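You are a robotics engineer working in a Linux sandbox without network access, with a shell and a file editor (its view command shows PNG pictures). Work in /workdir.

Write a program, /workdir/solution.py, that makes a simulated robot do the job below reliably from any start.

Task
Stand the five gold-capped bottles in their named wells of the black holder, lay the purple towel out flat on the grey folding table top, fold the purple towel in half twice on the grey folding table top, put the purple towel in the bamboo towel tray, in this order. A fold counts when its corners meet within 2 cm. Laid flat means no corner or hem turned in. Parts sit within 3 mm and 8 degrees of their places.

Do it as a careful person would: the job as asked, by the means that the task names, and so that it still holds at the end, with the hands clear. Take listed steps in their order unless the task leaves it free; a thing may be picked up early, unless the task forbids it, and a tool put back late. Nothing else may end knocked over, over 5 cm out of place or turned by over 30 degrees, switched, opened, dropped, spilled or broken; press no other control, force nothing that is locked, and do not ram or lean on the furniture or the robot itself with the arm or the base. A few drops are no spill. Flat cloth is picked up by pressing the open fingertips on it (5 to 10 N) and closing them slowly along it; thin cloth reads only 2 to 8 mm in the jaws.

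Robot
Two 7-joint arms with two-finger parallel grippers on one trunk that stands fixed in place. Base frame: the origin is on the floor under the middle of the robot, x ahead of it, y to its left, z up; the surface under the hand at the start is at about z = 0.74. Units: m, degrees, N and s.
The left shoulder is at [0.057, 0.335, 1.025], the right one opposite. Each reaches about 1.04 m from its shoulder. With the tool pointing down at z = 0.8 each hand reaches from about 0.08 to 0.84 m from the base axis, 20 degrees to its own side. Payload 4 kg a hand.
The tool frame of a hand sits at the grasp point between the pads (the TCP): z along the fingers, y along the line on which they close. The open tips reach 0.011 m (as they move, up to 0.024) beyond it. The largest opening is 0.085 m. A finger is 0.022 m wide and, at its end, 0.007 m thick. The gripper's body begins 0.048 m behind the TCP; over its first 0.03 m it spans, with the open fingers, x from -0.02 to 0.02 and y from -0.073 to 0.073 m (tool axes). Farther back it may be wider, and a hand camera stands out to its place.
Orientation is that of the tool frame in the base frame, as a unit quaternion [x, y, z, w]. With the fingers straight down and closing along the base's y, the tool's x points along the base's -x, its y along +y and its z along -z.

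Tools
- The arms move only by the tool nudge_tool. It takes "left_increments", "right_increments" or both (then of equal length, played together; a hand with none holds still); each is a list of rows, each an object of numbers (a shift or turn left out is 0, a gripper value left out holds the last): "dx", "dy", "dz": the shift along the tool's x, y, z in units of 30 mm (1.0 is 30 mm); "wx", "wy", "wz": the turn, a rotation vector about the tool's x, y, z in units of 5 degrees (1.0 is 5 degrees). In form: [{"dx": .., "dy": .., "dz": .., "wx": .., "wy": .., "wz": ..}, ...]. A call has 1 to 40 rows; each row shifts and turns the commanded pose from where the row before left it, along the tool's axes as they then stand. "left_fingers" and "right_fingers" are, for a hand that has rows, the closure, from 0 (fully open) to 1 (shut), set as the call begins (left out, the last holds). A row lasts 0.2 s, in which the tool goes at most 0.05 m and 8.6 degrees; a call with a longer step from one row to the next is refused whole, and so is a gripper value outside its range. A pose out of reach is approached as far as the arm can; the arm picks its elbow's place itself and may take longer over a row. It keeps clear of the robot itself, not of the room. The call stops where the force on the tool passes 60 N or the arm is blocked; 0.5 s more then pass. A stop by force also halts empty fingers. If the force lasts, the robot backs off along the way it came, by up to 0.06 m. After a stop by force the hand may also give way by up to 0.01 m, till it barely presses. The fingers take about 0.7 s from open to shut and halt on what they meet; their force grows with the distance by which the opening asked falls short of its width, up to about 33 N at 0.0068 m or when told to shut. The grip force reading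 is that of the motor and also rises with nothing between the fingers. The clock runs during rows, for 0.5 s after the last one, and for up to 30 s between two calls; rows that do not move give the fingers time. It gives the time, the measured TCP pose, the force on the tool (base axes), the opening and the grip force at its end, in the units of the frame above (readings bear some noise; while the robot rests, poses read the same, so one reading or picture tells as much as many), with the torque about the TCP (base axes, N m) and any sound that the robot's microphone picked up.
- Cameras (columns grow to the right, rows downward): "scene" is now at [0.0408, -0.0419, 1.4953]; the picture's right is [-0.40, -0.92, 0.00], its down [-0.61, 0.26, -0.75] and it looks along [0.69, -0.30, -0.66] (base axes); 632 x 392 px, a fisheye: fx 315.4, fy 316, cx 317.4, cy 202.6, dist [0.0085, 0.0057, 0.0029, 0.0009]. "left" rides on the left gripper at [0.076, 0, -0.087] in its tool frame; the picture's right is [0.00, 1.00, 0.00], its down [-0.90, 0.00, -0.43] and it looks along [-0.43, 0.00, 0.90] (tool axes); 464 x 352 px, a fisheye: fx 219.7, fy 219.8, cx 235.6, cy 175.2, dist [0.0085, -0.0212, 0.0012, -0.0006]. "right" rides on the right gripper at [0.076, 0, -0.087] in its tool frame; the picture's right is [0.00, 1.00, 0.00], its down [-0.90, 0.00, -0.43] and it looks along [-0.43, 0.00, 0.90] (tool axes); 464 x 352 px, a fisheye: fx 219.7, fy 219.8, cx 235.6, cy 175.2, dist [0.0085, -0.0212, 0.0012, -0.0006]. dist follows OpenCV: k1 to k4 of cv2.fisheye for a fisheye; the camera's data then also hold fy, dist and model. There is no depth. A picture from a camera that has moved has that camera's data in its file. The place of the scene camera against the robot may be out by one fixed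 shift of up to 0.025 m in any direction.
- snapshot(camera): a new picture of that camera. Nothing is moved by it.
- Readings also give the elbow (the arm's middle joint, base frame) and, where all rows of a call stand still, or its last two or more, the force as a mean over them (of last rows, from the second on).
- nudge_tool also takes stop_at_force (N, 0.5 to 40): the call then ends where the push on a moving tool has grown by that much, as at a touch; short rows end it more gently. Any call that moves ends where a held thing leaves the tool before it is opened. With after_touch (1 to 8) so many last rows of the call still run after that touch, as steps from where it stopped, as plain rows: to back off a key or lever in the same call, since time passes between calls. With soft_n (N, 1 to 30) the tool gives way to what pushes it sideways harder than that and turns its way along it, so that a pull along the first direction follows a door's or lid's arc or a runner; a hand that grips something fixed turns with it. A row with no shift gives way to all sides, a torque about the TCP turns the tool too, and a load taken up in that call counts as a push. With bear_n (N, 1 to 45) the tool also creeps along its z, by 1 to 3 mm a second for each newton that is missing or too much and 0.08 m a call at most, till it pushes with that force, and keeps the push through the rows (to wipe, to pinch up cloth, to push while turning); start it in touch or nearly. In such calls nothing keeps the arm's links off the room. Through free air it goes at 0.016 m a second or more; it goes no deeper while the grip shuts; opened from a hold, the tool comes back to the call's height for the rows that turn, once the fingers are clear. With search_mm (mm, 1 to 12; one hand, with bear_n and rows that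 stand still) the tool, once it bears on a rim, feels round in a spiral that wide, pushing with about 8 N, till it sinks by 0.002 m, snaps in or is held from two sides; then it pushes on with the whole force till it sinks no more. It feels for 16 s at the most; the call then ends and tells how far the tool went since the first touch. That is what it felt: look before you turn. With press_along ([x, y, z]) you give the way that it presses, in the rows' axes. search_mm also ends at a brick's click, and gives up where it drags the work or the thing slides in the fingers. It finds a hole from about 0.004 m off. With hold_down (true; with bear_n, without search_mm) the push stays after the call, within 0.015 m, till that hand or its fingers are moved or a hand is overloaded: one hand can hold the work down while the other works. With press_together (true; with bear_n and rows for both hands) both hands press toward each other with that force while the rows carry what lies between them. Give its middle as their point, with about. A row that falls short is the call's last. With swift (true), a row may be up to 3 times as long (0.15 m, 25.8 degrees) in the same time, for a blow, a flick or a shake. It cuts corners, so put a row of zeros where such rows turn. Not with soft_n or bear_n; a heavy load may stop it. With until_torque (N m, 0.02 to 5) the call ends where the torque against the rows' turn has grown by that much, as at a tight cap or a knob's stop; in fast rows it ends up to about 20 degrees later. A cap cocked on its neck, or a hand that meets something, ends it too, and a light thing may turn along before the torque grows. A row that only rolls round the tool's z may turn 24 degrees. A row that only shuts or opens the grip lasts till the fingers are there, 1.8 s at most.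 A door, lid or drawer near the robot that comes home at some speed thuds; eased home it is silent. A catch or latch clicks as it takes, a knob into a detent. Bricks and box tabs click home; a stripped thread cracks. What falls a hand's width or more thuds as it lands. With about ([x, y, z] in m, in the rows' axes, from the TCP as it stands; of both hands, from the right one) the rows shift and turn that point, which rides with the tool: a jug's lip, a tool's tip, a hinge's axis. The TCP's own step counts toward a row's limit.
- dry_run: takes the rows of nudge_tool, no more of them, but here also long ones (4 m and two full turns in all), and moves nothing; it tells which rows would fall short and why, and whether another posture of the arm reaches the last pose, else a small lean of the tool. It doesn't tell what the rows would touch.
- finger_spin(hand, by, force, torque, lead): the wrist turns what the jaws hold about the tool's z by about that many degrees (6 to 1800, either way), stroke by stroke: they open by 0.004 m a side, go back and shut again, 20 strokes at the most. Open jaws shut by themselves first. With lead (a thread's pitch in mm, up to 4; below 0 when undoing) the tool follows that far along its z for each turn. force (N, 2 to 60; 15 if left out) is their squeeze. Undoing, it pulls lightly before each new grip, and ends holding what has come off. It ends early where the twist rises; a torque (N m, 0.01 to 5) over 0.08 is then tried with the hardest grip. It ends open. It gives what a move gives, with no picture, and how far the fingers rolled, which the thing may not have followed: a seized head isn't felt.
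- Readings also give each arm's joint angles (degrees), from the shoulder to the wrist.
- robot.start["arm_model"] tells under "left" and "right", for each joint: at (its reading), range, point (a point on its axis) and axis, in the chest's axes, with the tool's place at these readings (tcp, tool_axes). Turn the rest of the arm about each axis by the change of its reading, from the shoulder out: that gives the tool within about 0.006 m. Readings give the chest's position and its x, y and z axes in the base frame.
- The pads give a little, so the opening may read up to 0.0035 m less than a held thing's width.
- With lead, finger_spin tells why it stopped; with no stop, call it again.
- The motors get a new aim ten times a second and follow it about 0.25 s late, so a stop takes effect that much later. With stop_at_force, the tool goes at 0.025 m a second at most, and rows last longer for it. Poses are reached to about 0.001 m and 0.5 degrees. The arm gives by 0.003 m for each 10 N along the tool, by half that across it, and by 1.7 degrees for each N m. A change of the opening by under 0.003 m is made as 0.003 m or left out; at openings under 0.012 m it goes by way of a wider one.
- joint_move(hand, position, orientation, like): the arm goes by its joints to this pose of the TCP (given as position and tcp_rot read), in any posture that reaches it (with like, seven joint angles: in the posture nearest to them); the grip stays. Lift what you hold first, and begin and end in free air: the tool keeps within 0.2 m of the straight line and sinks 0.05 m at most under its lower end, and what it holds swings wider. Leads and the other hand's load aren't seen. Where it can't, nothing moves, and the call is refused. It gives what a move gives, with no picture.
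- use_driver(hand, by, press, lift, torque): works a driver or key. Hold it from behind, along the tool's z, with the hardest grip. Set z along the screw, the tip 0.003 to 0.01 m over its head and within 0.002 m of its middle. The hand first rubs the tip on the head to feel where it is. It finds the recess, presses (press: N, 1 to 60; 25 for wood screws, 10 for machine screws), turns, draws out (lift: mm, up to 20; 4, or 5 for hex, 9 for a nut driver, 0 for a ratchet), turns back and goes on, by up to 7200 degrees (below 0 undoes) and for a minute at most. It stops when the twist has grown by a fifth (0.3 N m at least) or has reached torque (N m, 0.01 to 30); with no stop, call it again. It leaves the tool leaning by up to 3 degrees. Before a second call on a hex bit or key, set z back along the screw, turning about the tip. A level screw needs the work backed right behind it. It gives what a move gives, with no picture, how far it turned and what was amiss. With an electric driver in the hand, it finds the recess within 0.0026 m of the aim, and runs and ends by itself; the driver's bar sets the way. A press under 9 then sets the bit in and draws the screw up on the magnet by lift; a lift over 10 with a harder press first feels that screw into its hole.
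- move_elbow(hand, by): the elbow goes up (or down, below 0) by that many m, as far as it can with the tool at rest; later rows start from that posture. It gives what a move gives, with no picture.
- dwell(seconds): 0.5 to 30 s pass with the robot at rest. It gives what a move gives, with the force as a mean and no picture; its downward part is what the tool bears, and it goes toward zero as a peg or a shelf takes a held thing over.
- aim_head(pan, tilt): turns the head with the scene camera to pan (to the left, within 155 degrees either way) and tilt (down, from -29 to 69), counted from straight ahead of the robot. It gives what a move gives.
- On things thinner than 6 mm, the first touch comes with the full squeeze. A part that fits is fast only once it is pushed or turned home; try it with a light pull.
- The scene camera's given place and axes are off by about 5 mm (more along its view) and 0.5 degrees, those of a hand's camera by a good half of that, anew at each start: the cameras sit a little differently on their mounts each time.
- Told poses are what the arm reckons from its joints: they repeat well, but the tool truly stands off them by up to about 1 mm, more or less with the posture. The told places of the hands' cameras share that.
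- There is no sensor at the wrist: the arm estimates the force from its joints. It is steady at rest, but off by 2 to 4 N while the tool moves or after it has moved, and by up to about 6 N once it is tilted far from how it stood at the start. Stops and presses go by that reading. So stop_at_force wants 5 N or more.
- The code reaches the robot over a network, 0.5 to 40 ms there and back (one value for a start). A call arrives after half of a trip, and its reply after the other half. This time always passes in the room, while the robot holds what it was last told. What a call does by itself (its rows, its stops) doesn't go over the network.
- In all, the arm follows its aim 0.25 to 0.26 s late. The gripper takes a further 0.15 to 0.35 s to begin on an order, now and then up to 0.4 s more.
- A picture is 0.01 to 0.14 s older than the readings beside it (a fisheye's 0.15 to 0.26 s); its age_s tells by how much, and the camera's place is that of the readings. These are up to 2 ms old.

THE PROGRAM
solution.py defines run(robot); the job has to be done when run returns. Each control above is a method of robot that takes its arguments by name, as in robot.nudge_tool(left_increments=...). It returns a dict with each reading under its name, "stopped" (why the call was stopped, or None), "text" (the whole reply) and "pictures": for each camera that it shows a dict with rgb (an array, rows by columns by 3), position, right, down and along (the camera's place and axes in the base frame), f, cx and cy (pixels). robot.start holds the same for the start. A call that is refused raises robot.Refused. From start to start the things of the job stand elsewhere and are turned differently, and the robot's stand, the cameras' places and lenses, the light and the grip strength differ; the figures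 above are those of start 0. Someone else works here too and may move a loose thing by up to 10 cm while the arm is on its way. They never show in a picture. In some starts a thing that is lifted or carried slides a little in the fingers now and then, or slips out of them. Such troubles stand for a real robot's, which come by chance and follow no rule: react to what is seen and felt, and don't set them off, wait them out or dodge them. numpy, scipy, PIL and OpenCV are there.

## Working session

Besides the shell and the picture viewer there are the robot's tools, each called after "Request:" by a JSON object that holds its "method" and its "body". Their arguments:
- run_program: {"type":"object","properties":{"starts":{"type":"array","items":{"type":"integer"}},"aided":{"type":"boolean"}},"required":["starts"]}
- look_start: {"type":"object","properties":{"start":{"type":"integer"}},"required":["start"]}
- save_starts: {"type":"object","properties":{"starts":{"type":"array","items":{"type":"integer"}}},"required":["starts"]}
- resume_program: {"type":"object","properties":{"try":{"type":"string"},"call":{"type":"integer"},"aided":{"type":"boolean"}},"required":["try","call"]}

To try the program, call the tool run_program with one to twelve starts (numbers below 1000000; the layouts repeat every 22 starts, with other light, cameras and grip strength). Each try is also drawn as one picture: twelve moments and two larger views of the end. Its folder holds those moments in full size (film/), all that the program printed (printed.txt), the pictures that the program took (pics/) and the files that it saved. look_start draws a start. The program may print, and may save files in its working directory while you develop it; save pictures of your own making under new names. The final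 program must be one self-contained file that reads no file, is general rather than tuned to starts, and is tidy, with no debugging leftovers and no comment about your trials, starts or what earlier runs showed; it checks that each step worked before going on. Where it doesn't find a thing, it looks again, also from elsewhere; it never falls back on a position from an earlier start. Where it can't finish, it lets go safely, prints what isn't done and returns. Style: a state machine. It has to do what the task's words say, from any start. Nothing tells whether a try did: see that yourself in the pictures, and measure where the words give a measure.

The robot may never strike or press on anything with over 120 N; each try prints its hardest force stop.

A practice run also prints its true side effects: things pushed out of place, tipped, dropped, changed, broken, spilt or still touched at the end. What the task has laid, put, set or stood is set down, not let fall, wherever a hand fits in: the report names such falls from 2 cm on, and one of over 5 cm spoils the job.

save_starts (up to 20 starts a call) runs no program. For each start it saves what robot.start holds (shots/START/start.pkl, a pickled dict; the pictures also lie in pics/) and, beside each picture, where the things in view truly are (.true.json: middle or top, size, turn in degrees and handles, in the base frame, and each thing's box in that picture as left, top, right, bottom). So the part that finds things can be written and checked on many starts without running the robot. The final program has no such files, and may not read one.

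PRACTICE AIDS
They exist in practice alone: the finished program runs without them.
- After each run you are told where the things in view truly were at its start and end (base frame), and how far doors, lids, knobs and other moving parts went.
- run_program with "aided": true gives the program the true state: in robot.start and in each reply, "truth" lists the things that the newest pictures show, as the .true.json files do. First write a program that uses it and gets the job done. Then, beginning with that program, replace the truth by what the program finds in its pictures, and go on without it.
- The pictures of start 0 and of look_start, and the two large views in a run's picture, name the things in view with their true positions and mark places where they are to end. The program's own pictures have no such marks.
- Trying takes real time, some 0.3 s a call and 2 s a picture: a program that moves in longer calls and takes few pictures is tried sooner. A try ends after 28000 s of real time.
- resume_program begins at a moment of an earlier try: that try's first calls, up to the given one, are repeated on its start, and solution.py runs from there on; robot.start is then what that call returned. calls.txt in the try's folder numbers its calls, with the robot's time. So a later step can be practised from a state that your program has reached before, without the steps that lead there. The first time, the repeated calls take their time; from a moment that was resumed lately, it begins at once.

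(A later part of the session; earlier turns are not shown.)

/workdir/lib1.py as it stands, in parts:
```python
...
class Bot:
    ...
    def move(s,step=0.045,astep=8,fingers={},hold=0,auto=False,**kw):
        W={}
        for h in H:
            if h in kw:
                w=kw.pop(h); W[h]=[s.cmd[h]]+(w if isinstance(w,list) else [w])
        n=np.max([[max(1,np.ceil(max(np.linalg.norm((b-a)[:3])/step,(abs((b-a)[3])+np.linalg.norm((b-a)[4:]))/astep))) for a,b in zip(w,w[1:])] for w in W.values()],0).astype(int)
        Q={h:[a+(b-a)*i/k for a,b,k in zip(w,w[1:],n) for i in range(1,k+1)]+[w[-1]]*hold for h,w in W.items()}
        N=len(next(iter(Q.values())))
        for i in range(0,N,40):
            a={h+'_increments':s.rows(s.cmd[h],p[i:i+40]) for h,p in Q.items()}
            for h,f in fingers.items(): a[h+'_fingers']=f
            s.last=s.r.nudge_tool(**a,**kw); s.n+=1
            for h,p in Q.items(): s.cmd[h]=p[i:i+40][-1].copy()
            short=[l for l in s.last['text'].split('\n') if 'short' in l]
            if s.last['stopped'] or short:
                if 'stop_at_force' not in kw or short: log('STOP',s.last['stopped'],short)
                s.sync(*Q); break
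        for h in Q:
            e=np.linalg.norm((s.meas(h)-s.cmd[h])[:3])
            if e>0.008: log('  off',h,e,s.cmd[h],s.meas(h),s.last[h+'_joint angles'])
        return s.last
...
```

View /workdir/v/a.jpg

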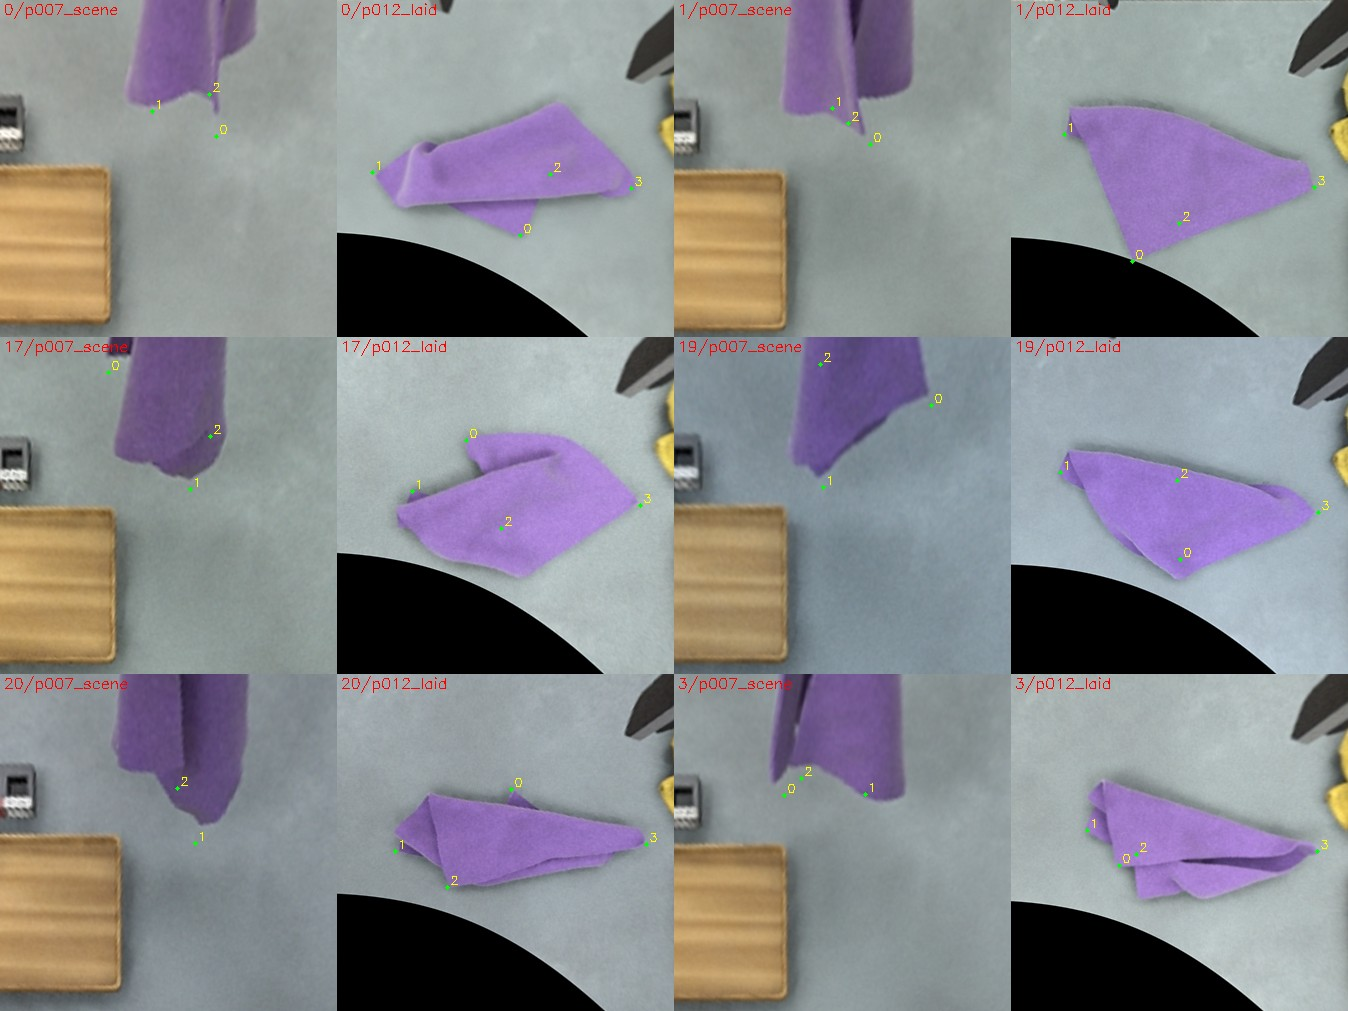

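```bash
cd /workdir && cat > tools/l1.py <<'E'
import json,glob,pickle,numpy as np
for s in range(22):
    st=pickle.load(open(f'shots/{s}/start.pkl','rb'))
    th={}
    for f in glob.glob(f'shots/{s}/pics/*.true.json'):
        for t in json.load(open(f))['things']: th[t['name']]=t
    T=np.array(th['grey folding table top']['top'][:2])
    B=[np.array(t['centre'][:2]) for n,t in th.items() if n.endswith('bottle')]
    d=[np.linalg.norm(b-[.057,.335]) for b in B]
    print(s,T,'head',st['head pan, tilt'],'n',len(B),'dmin %.3f'%min(d or [0]),'L',np.round(st['left_position'],2),'R',np.round(st['right_position'],2),'hold',np.round(np.array(th['black bottle holder']['centre'][:2])-T,3) if 'black bottle holder' in th else None, th.get('black bottle holder',{}).get('yaw'))
print([(j['range']) for j in st['arm_model']['left']['joints']] if 'joints' in st['arm_model']['left'] else st['arm_model']['left'])
print(st.keys())
E
python tools/l1.py
```

```text
0 [ 0.62 -0.27] head [-23.4, 41.3] n 5 dmin 0.342 L [0.55 0.31 0.99] R [ 0.51 -0.19  1.04] hold [0.05  0.472] -90.0
1 [ 0.52 -0.22] head [-15.1, 59.4] n 5 dmin 0.231 L [0.46 0.29 1.03] R [ 0.45 -0.08  1.04] hold [0.05  0.472] -90.0
2 [ 0.57 -0.17] head [0.2, 49.3] n 5 dmin 0.266 L [0.45 0.43 1.07] R [ 0.38 -0.03  1.02] hold [0.05  0.472] -90.0
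3 [ 0.52 -0.22] head [-25.8, 46.6] n 5 dmin 0.225 L [0.49 0.31 1.03] R [ 0.53 -0.13  1.02] hold [0.05  0.472] -90.0
4 [ 0.62 -0.32] head [6.9, 51.5] n 5 dmin 0.347 L [0.49 0.25 1.03] R [ 0.43 -0.15  1.06] hold [0.05  0.472] -90.0
5 [ 0.62 -0.27] head [-15.2, 68.2] n 5 dmin 0.312 L [0.49 0.24 1.07] R [ 0.53 -0.13  1.  ] hold [0.05  0.472] -90.0
6 [ 0.62 -0.17] head [-1.0, 53.3] n 5 dmin 0.321 L [0.49 0.39 1.05] R [ 0.38 -0.02  1.05] hold [0.05  0.472] -90.0
7 [ 0.57 -0.17] head [-0.1, 59.1] n 5 dmin 0.254 L [0.56 0.5  0.99] R [ 0.37 -0.04  1.03] hold [0.05  0.472] -90.0
8 [ 0.57 -0.27] head [-29.1, 68.8] n 5 dmin 0.264 L [0.5  0.21 1.06] R [ 0.45 -0.1   1.07] hold [0.05  0.472] -90.0
9 [ 0.57 -0.27] head [-13.6, 59.8] n 5 dmin 0.320 L [0.42 0.18 1.08] R [ 0.53 -0.14  0.99] hold [0.05  0.472] -90.0
10 [ 0.62 -0.12] head [2.0, 55.8] n 5 dmin 0.380 L [0.5  0.38 0.99] R [ 0.37 -0.03  1.04] hold [0.05  0.472] -90.0
11 [ 0.67 -0.07] head [-5.1, 54.0] n 5 dmin 0.389 L [0.47 0.41 1.02] R [ 0.38 -0.01  1.01] hold [0.05  0.472] -90.0
12 [ 0.57 -0.22] head [-29.9, 44.9] n 5 dmin 0.303 L [0.47 0.28 1.07] R [ 0.53 -0.11  1.01] hold [0.05  0.472] -90.0
13 [ 0.67 -0.17] head [-0.1, 31.2] n 5 dmin 0.349 L [0.52 0.4  1.04] R [ 0.45 -0.11  1.07] hold [0.05  0.472] -90.0
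14 [ 0.67 -0.17] head [-21.7, 57.9] n 5 dmin 0.344 L [0.44 0.32 1.04] R [ 0.45 -0.07  1.04] hold [0.05  0.472] -90.0
15 [ 0.57 -0.27] head [-25.2, 67.5] n 5 dmin 0.281 L [0.49 0.24 1.  ] R [ 0.52 -0.15  0.99] hold [0.05  0.472] -90.0
16 [ 0.57 -0.12] head [-5.4, 55.7] n 5 dmin 0.295 L [0.44 0.45 1.08] R [ 0.37 -0.04  1.08] hold [0.05  0.472] -90.0
17 [ 0.52 -0.22] head [-9.1, 50.8] n 5 dmin 0.282 L [0.56 0.35 1.01] R [ 0.45 -0.07  1.04] hold [0.05  0.472] -90.0
18 [ 0.62 -0.12] head [-0.9, 45.2] n 5 dmin 0.304 L [0.47 0.41 1.08] R [ 0.37 -0.03  1.03] hold [0.05  0.472] -90.0
19 [ 0.62 -0.22] head [-14.5, 39.2] n 5 dmin 0.350 L [0.52 0.36 1.03] R [ 0.45 -0.1   1.06] hold [0.05  0.472] -90.0
20 [ 0.52 -0.22] head [-19.6, 64.5] n 5 dmin 0.240 L [0.5  0.39 1.06] R [ 0.53 -0.12  1.02] hold [0.05  0.472] -90.0
21 [ 0.52 -0.42] head [-15.5, 61.3] n 5 dmin 0.297 L [0.45 0.07 1.02] R [ 0.46 -0.29  1.06] hold [0.05  0.472] -90.0
{'at': [16.59, 25.46, -25.48, 80.57, 10.96, 76.4, 137.51], 'range': [[-175.0, 175.0], [-126.0, 126.0], [-175.0, 175.0], [2.0, 145.0], [-175.0, 175.0], [-117.0, 117.0], [-175.0, 175.0]], 'point': [[0.06, 0.33, -0.1284], [0.0615, 0.3351, 0.0], [0.15, 0.3154, 0.1899], [0.2327, 0.2848, 0.3811], [0.3781, 0.1432, 0.3333], [0.454, 0.0735, 0.3084], [0.4539, 0.0734, 0.1409]], 'axis': [[0.0, 0.0, -1.0], [0.2855, 0.9584, 0.0], [0.412, -0.1227, 0.9029], [0.6299, 0.7543, -0.1849], [0.717, -0.6563, -0.2349], [0.6752, 0.7376, -0.0002], [0.0001, -0.0003, -1.0]], 'slides': [False, False, False, False, False, False, False], 'tcp': [0.4539, 0.0733, -0.0011], 'tool_axes': [[-1.0, -0.0003, -0.0001], [-0.0003, 1.0, -0.0003], [0.0001, -0.0003, -1.0]]}
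dict_keys(['stopped', 'text', 't', 'left_position', 'left_tcp_rot', 'left_force', 'left_ft_torque', 'left_grip_width', 'left_grip_force', 'left_joint angles', 'left_elbow', 'right_position', 'right_tcp_rot', 'right_force', 'right_ft_torque', 'right_grip_width', 'right_grip_force', 'right_joint angles', 'right_elbow', 'chest position', 'chest axes', 'head pan, tilt', 'pictures', 'arm_model'])
```

```bash
mkdir -p /workdir/src && cd /workdir && cat > src/a_base.py <<'E'
"""Stand five bottles in their wells, then spread the towel, fold it twice and put it in the tray.

The program is a state machine (class Job). Every state looks first, acts, and names the next
state; a step that did not work leads back to a look. The left hand's camera does the measuring,
after it has been calibrated on the labels of the holder.

A pose is the vector [x, y, z, yaw, lean_x, lean_y]: the TCP in the base frame, the turn of the
downward tool about the vertical, and the direction and angle by which the fingers lean.
Units are metres, degrees and newtons.
"""
import itertools

import cv2
import numpy as np
from scipy import ndimage, optimize
from scipy.spatial.transform import Rotation

LEFT, RIGHT = "left", "right"
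HANDS = (LEFT, RIGHT)
SIDE = {LEFT: 1, RIGHT: -1}

# The robot
SHOULDER = {LEFT: np.array([0.057, 0.335, 1.025]), RIGHT: np.array([0.057, -0.335, 1.025])}
UPPER_ARM, FOREARM, WRIST_TO_TCP = 0.4208, 0.3143, 0.3095
WRIST_NEAREST, WRIST_FARTHEST, WRIST_BEND = 0.275, 0.705, 102.0
YAW_MIDDLE, YAW_SPAN = 125.0, 140.0
FULL_OPENING = 0.0853
CAMERA_ON_TOOL = np.array([0.076, 0.0, -0.087])
CAMERA_SLANT = 25.5
POINTING_DOWN = Rotation.from_quat([0, 1, 0, 0])

# The things
TABLE_Z = 0.74
TABLE_SIZE = np.array([0.58, 1.24])
TRAY_SIZE, TRAY_FLOOR_Z, TRAY_RIM_Z = 0.235, 0.745, 0.762
HOLDER_SIZE, HOLDER_TOP_Z = np.array([0.068, 0.232]), 0.762
WELL_PITCH, WELL_FLOOR_Z = 0.0456, 0.744
LABEL_PITCH, LABEL_OFFSET, LABEL_SIZE = 0.0464, 0.0255, np.array([0.015, 0.043])
BOTTLE_WIDTH, BODY_HEIGHT, BOTTLE_HEIGHT, CAP_RADIUS = 0.028, 0.042, 0.074, 0.0085
TOWEL_SIDE, TOWEL_Z = 0.316, 0.743


class Setback(Exception):
    """A step did not go as planned."""


# ---------------------------------------------------------------------------------------------
# Geometry
# ---------------------------------------------------------------------------------------------

def norm(vector):
    return np.linalg.norm(vector, axis=-1)


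def unit(vector):
    return vector / np.maximum(norm(vector), 1e-9)[..., None]


def direction(degrees):
    return np.stack([np.cos(np.radians(degrees)), np.sin(np.radians(degrees))], -1)


def heading(vector):
    return np.degrees(np.arctan2(vector[..., 1], vector[..., 0]))


def wrap(degrees, period=360.0):
    return (degrees + period / 2) % period - period / 2


def turned(points, degrees):
    """Plane points turned about the origin."""
    return np.asarray(points) @ direction(np.array([degrees, degrees + 90.0]))


def at_height(points, z):
    points = np.asarray(points, float)
    return np.concatenate([points[..., :2], np.full(points.shape[:-1] + (1,), z)], -1)


def pose_at(xy, z, yaw, lean=(0.0, 0.0)):
    return np.array([xy[0], xy[1], z, yaw, lean[0], lean[1]], float)


def shifted(pose, xy=(0.0, 0.0), z=0.0):
    return pose + pose_at(xy, z, 0.0)


def leaning(lean):
    return Rotation.from_rotvec([lean[1], -lean[0], 0.0], degrees=True)


def rotation_of(pose):
    return leaning(pose[4:]) * Rotation.from_euler("z", pose[3], degrees=True) * POINTING_DOWN


def pose_from(position, rotation, near_yaw):
    axis = rotation.apply([0, 0, 1])
    lean = unit(axis[:2]) * np.degrees(np.arccos(np.clip(-axis[2], -1, 1)))
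    yaw = (leaning(lean).inv() * rotation * POINTING_DOWN.inv()).as_rotvec(degrees=True)[2]
    return pose_at(position, position[2], near_yaw + wrap(yaw - near_yaw), lean)


def tool_axis(pose):
    sine, cosine = direction(norm(pose[4:]))[::-1]
    return np.array([*unit(pose[4:]) * sine, -cosine])


def tip_length(opening):
    """How far the fingertips reach beyond the TCP."""
    return np.interp(opening, [0.025, 0.042, 0.051, 0.068, 0.085],
                     [0.024, 0.0222, 0.0208, 0.0168, 0.0107])


def tip_of(pose):
    return pose[:3] + tool_axis(pose) * tip_length(0.0)


def tip_pose(xy, z, yaw, lean=(0.0, 0.0), opening=0.0):
    """The pose that puts the point between the fingertips at xy, z."""
    pose = pose_at(xy, z, yaw, lean)
    pose[:3] -= tool_axis(pose) * tip_length(opening)
    return pose


def strain(hand, pose):
    """1 where a pose is too far off or bends the wrist too much, -1 where too near, else 0."""
    axis = tool_axis(pose)
    to_wrist = pose[:3] - WRIST_TO_TCP * axis - SHOULDER[hand]
    span = norm(to_wrist)
    if not WRIST_NEAREST < span < WRIST_FARTHEST:
        return 1 if span >= WRIST_FARTHEST else -1
    along = to_wrist / span
    cosine = (FOREARM ** 2 + span ** 2 - UPPER_ARM ** 2) / (2 * FOREARM * span)
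    forearm = along * cosine - unit([0, 0, 1] - along * along[2]) * np.sqrt(1 - cosine ** 2)
    return int(forearm @ axis < np.cos(np.radians(WRIST_BEND)))


def within_reach(hand, pose):
    """The pose, leaned about the fingertips as little as the arm needs to reach it."""
    tip = tip_of(pose)
    outward = unit(tip[:2] - SHOULDER[hand][:2])
    while strain(hand, pose) and norm(pose[4:]) < 75:
        lean = pose[4:] + 0.5 * outward * strain(hand, pose)
        pose = tip_pose(tip, tip[2], pose[3], lean)
    return pose


def usable_yaws(hand, yaw, period):
    """The equivalents of a yaw that the wrist can take."""
    middle = SIDE[hand] * YAW_MIDDLE
    options = middle + wrap(yaw - middle, period) + period * np.arange(-2, 3)
    return [option for option in options if abs(option - middle) <= YAW_SPAN]


def subdivide(paths, step, turn=8.0):
    """Equally many poses for each hand along their waypoints, the first ones left out."""
    legs = [np.diff(path, axis=0) for path in paths.values()]
    sizes = [np.maximum(norm(leg[:, :3]) / step, (abs(leg[:, 3]) + norm(leg[:, 4:])) / turn)
             for leg in legs]
    counts = np.maximum(1, np.ceil(np.max(sizes, 0))).astype(int)
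    return {hand: [a + (b - a) * (i + 1) / count
                   for a, b, count in zip(path, path[1:], counts) for i in range(count)]
            for hand, path in paths.items()}


# ---------------------------------------------------------------------------------------------
# Motion
# ---------------------------------------------------------------------------------------------

class Arms:
    """Moves the hands through poses of the base frame and keeps the newest readings."""

    MAX_ROWS = 40

    def __init__(self, robot):
        self.robot = robot
        self.reading = robot.start
        self.pose = {}
        for hand in HANDS:
            roll = self.reading[hand + "_joint angles"][6]
            self.pose[hand] = pose_at((0, 0), 0, SIDE[hand] * (YAW_MIDDLE - roll))
        self.sync(HANDS)

    def measured(self, hand):
        rotation = Rotation.from_quat(self.reading[hand + "_tcp_rot"])
        return pose_from(self.reading[hand + "_position"], rotation, self.pose[hand][3])

    def opening(self, hand):
        return self.reading[hand + "_grip_width"]

    def sync(self, hands):
        for hand in hands:
            self.pose[hand] = self.measured(hand)

    def rows(self, hand, poses):
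        rows = []
        for a, b in zip([self.pose[hand]] + poses, poses):
            back = rotation_of(a).inv()
            shift = back.apply(b[:3] - a[:3]) / 0.03
            turn = (back * rotation_of(b)).as_rotvec(degrees=True) / 5.0
            rows.append(dict(zip(("dx", "dy", "dz", "wx", "wy", "wz"), map(float, [*shift, *turn]))))
        return rows

    def waypoints(self, targets):
        return {hand: [self.pose[hand], *np.atleast_2d(path)] for hand, path in targets.items()}

    def move(self, targets, step=0.045, opening=None, rest=0, lean_freely=False, **options):
        """Go through the waypoints of each hand. Tells whether an awaited touch ended the move."""
        poses = subdivide(self.waypoints(targets), step)
        if lean_freely:
            eased = {hand: [within_reach(hand, pose) for pose in poses[hand]] for hand in poses}
            poses = subdivide(self.waypoints(eased), 0.049, 8.4)
        poses = {hand: path + path[-1:] * rest for hand, path in poses.items()}
        if opening is not None:
            closure = float(np.clip(1 - opening / FULL_OPENING, 0, 1))
            options.update({hand + "_fingers": closure for hand in poses})
        for first in range(0, max(map(len, poses.values())), self.MAX_ROWS):
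            part = {hand: path[first:first + self.MAX_ROWS] for hand, path in poses.items()}
            rows = {hand + "_increments": self.rows(hand, path) for hand, path in part.items()}
            self.reading = self.robot.nudge_tool(**rows, **options)
            self.pose.update({hand: path[-1] for hand, path in part.items()})
            if "short by" in self.reading["text"]:
                self.sync(part)
                raise Setback("a pose was out of reach")
            if self.reading["stopped"]:
                self.sync(part)
                if "stop_at_force" in options and "left the tool" not in self.reading["stopped"]:
                    return True
                raise Setback(self.reading["stopped"])
        return False

    def shift(self, hands, xy=(0.0, 0.0), z=0.0, **options):
        return self.move({hand: shifted(self.pose[hand], xy, z) for hand in hands}, **options)

    def set_opening(self, hands, opening, **options):
        self.shift(hands, opening=opening, **options)

    def travel(self, targets, clear_z, **options):
        """Go to the targets by way of a height that is clear of the things on the table."""
        paths = {}
        for hand, target in targets.items():
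            ends = (self.pose[hand], target)
            paths[hand] = [shifted(end, z=max(0.0, clear_z - end[2])) for end in ends] + [target]
        self.move(paths, lean_freely=True, **options)

    def can_follow(self, targets):
        """Whether the hands could pass through these waypoints."""
        poses = subdivide(self.waypoints(targets), 0.2, 60.0)
        rows = {hand + "_increments": self.rows(hand, path) for hand, path in poses.items()}
        try:
            reply = self.robot.dry_run(**rows)
        except self.robot.Refused:
            return False
        return not any("would fall short" in key for key in reply)

    def park(self, hands):
        """Take the hands aside, out of the way of the cameras and of each other."""
        aside = {hand: pose_at((0.36, SIDE[hand] * 0.64), 1.02, SIDE[hand] * YAW_MIDDLE)
                 for hand in hands}
        away = {hand: pose for hand, pose in aside.items() if norm(pose - self.pose[hand]) > 0.02}
        if away:
            self.travel(away, 0.95)


# ---------------------------------------------------------------------------------------------
# Pictures
# ---------------------------------------------------------------------------------------------

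class Grid:
    """A level raster in the base frame: rows run along x, columns along y."""

    def __init__(self, centre, size, cell):
        self.cell = cell
        self.shape = tuple(np.round(np.broadcast_to(size, 2) / cell).astype(int))
        self.origin = np.asarray(centre)[:2] - (np.array(self.shape) - 1) * cell / 2
        self.points = self.place(np.stack(np.indices(self.shape), -1))

    def place(self, index):
        return self.origin + np.asarray(index) * self.cell

    def best(self, score):
        return self.place(np.unravel_index(np.argmax(score), self.shape))

    def read(self, image, points):
        index = np.moveaxis((points - self.origin) / self.cell, -1, 0)
        return ndimage.map_coordinates(image, index, order=1, output=float, mode="nearest")


class View:
    """A fisheye picture with its camera. mount corrects the camera's told place and axes."""

    def __init__(self, picture, mount=np.zeros(6)):
        self.picture = picture
        axes = np.array([picture[key] for key in ("right", "down", "along")])
        self.position = picture["position"] + mount[:3] @ axes
        self.axes = Rotation.from_rotvec(mount[3:]).as_matrix() @ axes
        self.image = picture["rgb"].astype(np.float32)

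    def pixels(self, points):
        x, y, z = np.moveaxis((points - self.position) @ self.axes.T, -1, 0)
        radius = np.maximum(np.hypot(x, y), 1e-9)
        angle = np.arctan2(radius, z)
        scale = angle * np.polyval([*self.picture["dist"][::-1], 1.0], angle ** 2) / radius
        return np.stack([self.picture["cx"] + self.picture["f"] * x * scale,
                         self.picture["cy"] + self.picture["fy"] * y * scale], -1)

    def sample(self, points, image=None, method=cv2.INTER_LINEAR):
        """The colours, or the values of another image of this view, at points of the room."""
        pixels = self.pixels(points).astype(np.float32)
        image = self.image if image is None else image
        sheet = pixels.reshape(len(pixels), -1, 2)
        values = cv2.remap(image, sheet[..., 0], sheet[..., 1], method)
        return values.reshape(pixels.shape[:-1] + image.shape[2:])


def viewpoint(xy, height, yaw, ahead=15.0):
    """The pose that has the hand's camera straight over xy, which shows above the fingers."""
    lean = direction(yaw + 180.0) * (CAMERA_SLANT - ahead)
    pose = pose_at(xy, TABLE_Z + height, yaw, lean)
    pose[:3] -= rotation_of(pose).apply(CAMERA_ON_TOOL)
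    return pose
E
cat > dev.py <<'E'
"""dev-only: a proxy round the robot that logs calls and saves pictures with the truth"""
import os,re,time,pickle,glob,types,sys,traceback
import numpy as np, cv2
m=re.search(r'start(\d+)',os.getcwd()); START=int(m.group(1)) if m else 0
LOG=open('log.txt','a') if m else sys.stdout
def rnd(x):
    if isinstance(x,(np.ndarray,float,np.floating)): return np.round(np.asarray(x,float),4).tolist()
    if isinstance(x,(list,tuple)): return [rnd(v) for v in x]
    if isinstance(x,dict): return {k:rnd(v) for k,v in x.items()}
    return x
def log(*a): print(*map(rnd,a),file=LOG,flush=True)
mm=lambda v: np.round(np.array(v)*1000).astype(int).tolist()
def load():
    src='\n\n'.join(open(f).read() for f in sorted(glob.glob('/workdir/src/*.py')))
    if m: open('program.py','w').write(src)
    M=types.ModuleType('prog'); exec(compile(src,'program.py' if m else '/workdir/build.py','exec'),M.__dict__)
    if not m: open('/workdir/build.py','w').write(src)
    return M
class Proxy:
    def __init__(s,r):
        s._r=r; s.start=r.start; s.Refused=r.Refused; s.n=0; s.truth={}; s.last=r.start; s.t0=time.time(); s.tag=''; s._take(r.start)
    def _take(s,reply):
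        for t in reply.get('truth') or []: s.truth[t['name']]=t
    def thing(s,word):
        for n,t in s.truth.items():
            if n.startswith(word): return t
    def towel(s,tag='',o=(0,0,0)):
        t=s.thing('purple towel')
        if t: log(f'[{s.n}]',tag,'towel',mm(np.array(t['own_corners'])-o),'top',t['top_z'],'open',t['lies_open'])
    def show(s,h,tag=''):
        l=s.last
        log(f'[{s.n} t={l["t"]:.0f} real={time.time()-s.t0:.0f}]',tag,h,l[h+'_position'],'F',l[h+'_force'],'w',l[h+'_grip_width'],'q',[round(x) for x in l[h+'_joint angles']])
    def __getattr__(s,name):
        f=getattr(s._r,name)
        def call(*a,**k):
            try: r=f(*a,**k)
            except s.Refused as e:
                log(f'[{s.n}] REFUSED',name,str(e)[:300]); raise
            s.n+=1; s._take(r)
            if 'left_position' in r: s.last=r
            if name=='snapshot':
                cam=k.get('camera') or a[0]; p=r['pictures'][cam]
                pickle.dump({'pic':p,'truth':list(s.truth.values()),'r':{k:v for k,v in s.last.items() if k not in('pictures','truth')}},open(f'p{s.n:03d}_{s.tag}_{cam}.pkl','wb'))
            if name!='dry_run':
                short=[l for l in r.get('text','').split('\n') if 'short' in l or 'sound' in l.lower() or 'heard' in l.lower()]
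                if r.get('stopped') or short: log(f'[{s.n}] STOP',r.get('stopped'),short)
            return r
        return call
E
cat > solution.py <<'E'
import sys
sys.path.insert(0,'/workdir')
from dev import *
M=load(); globals().update({k:v for k,v in M.__dict__.items() if not k.startswith('__')})
def run(robot):
    R=Proxy(robot); A=Arms(R)
    A.park(HANDS); R.show(LEFT); R.show(RIGHT)
    def snap(cam,tag): R.tag=tag; R.snapshot(camera=cam)
    R.aim_head(pan=-15,tilt=52); snap('scene','survey')
    T=np.array(R.thing('grey')['top'][:2]); hold=T+[0.05,0.472]
    for yaw,h in ((180,0.36),(255,0.2),(90,0.2),(0,0.2)):
        A.travel({LEFT:viewpoint(hold,h,yaw)},0.86,rest=2); R.show(LEFT,'view'); snap(LEFT,f'hold{yaw}')
    A.travel({LEFT:viewpoint(T+[0.15,0.2],0.40,150)},0.86,rest=2); snap(LEFT,'heap'); R.show(LEFT,'heap')
    A.travel({LEFT:viewpoint(T+[-0.13,0.55],0.33,90)},0.86,rest=2); snap(LEFT,'bottles');R.show(LEFT,'bottles')
    for i,name in enumerate(['white','red','pink','blue','green']):
        k=R.thing(name); c=np.array(k['centre'][:2])
        yaw=usable_yaws(LEFT,k['yaw'],90); yaw=min(yaw,key=lambda y:abs(y-70))
        A.travel({LEFT:pose_at(c,0.86,yaw+17)},0.88,rest=2,opening=0.085); snap(LEFT,name+'_a')
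        A.travel({LEFT:pose_at(c,0.845,yaw)},0.84,rest=2,opening=0.05); snap(LEFT,name+'_b')
        k=R.thing(name)
        if norm(np.array(k['centre'][:2])-c)>0.003: log('MOVED',name); continue
        if i not in (START%5,(START+2)%5) or strain(LEFT,pose_at(c,0.792,yaw)): continue
        try:
            A.move({LEFT:pose_at(c,0.792,yaw)},step=0.02,rest=1); A.set_opening([LEFT],0); R.show(LEFT,'grip')
            off=np.array([0.001*(START%4),0]) if i==START%5 else np.array([0,0.001*(START%4)])
            hc=np.array(R.thing('black')['centre'][:2]); w=hc+[0,(i-2)*WELL_PITCH]+off
            A.travel({LEFT:pose_at(w,0.875,90)},0.878,rest=2); snap(LEFT,name+'_over'); log(name,off,R.thing(name))
            A.move({LEFT:pose_at(w,0.82,90)},step=0.02)
            A.move({LEFT:pose_at(w,0.785,90)},step=0.004,stop_at_force=6); R.show(LEFT,'in'); log(R.thing(name),w)
            A.set_opening([LEFT],0.045); A.shift([LEFT],z=0.06,rest=1); snap(LEFT,name+'_done'); log(R.thing(name),R.thing('black'))
        except Setback as e:
            log('setback',e,R.thing(name)); A.set_opening([LEFT],0.06)
E
python -c "
from dev import *
M=load(); print(M.viewpoint((0.6,0.2),0.2,90))"
```

```text
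[ 6.00000000e-01  2.58872882e-01  8.40606923e-01  9.00000000e+01
 -1.92881871e-15 -1.05000000e+01]
```

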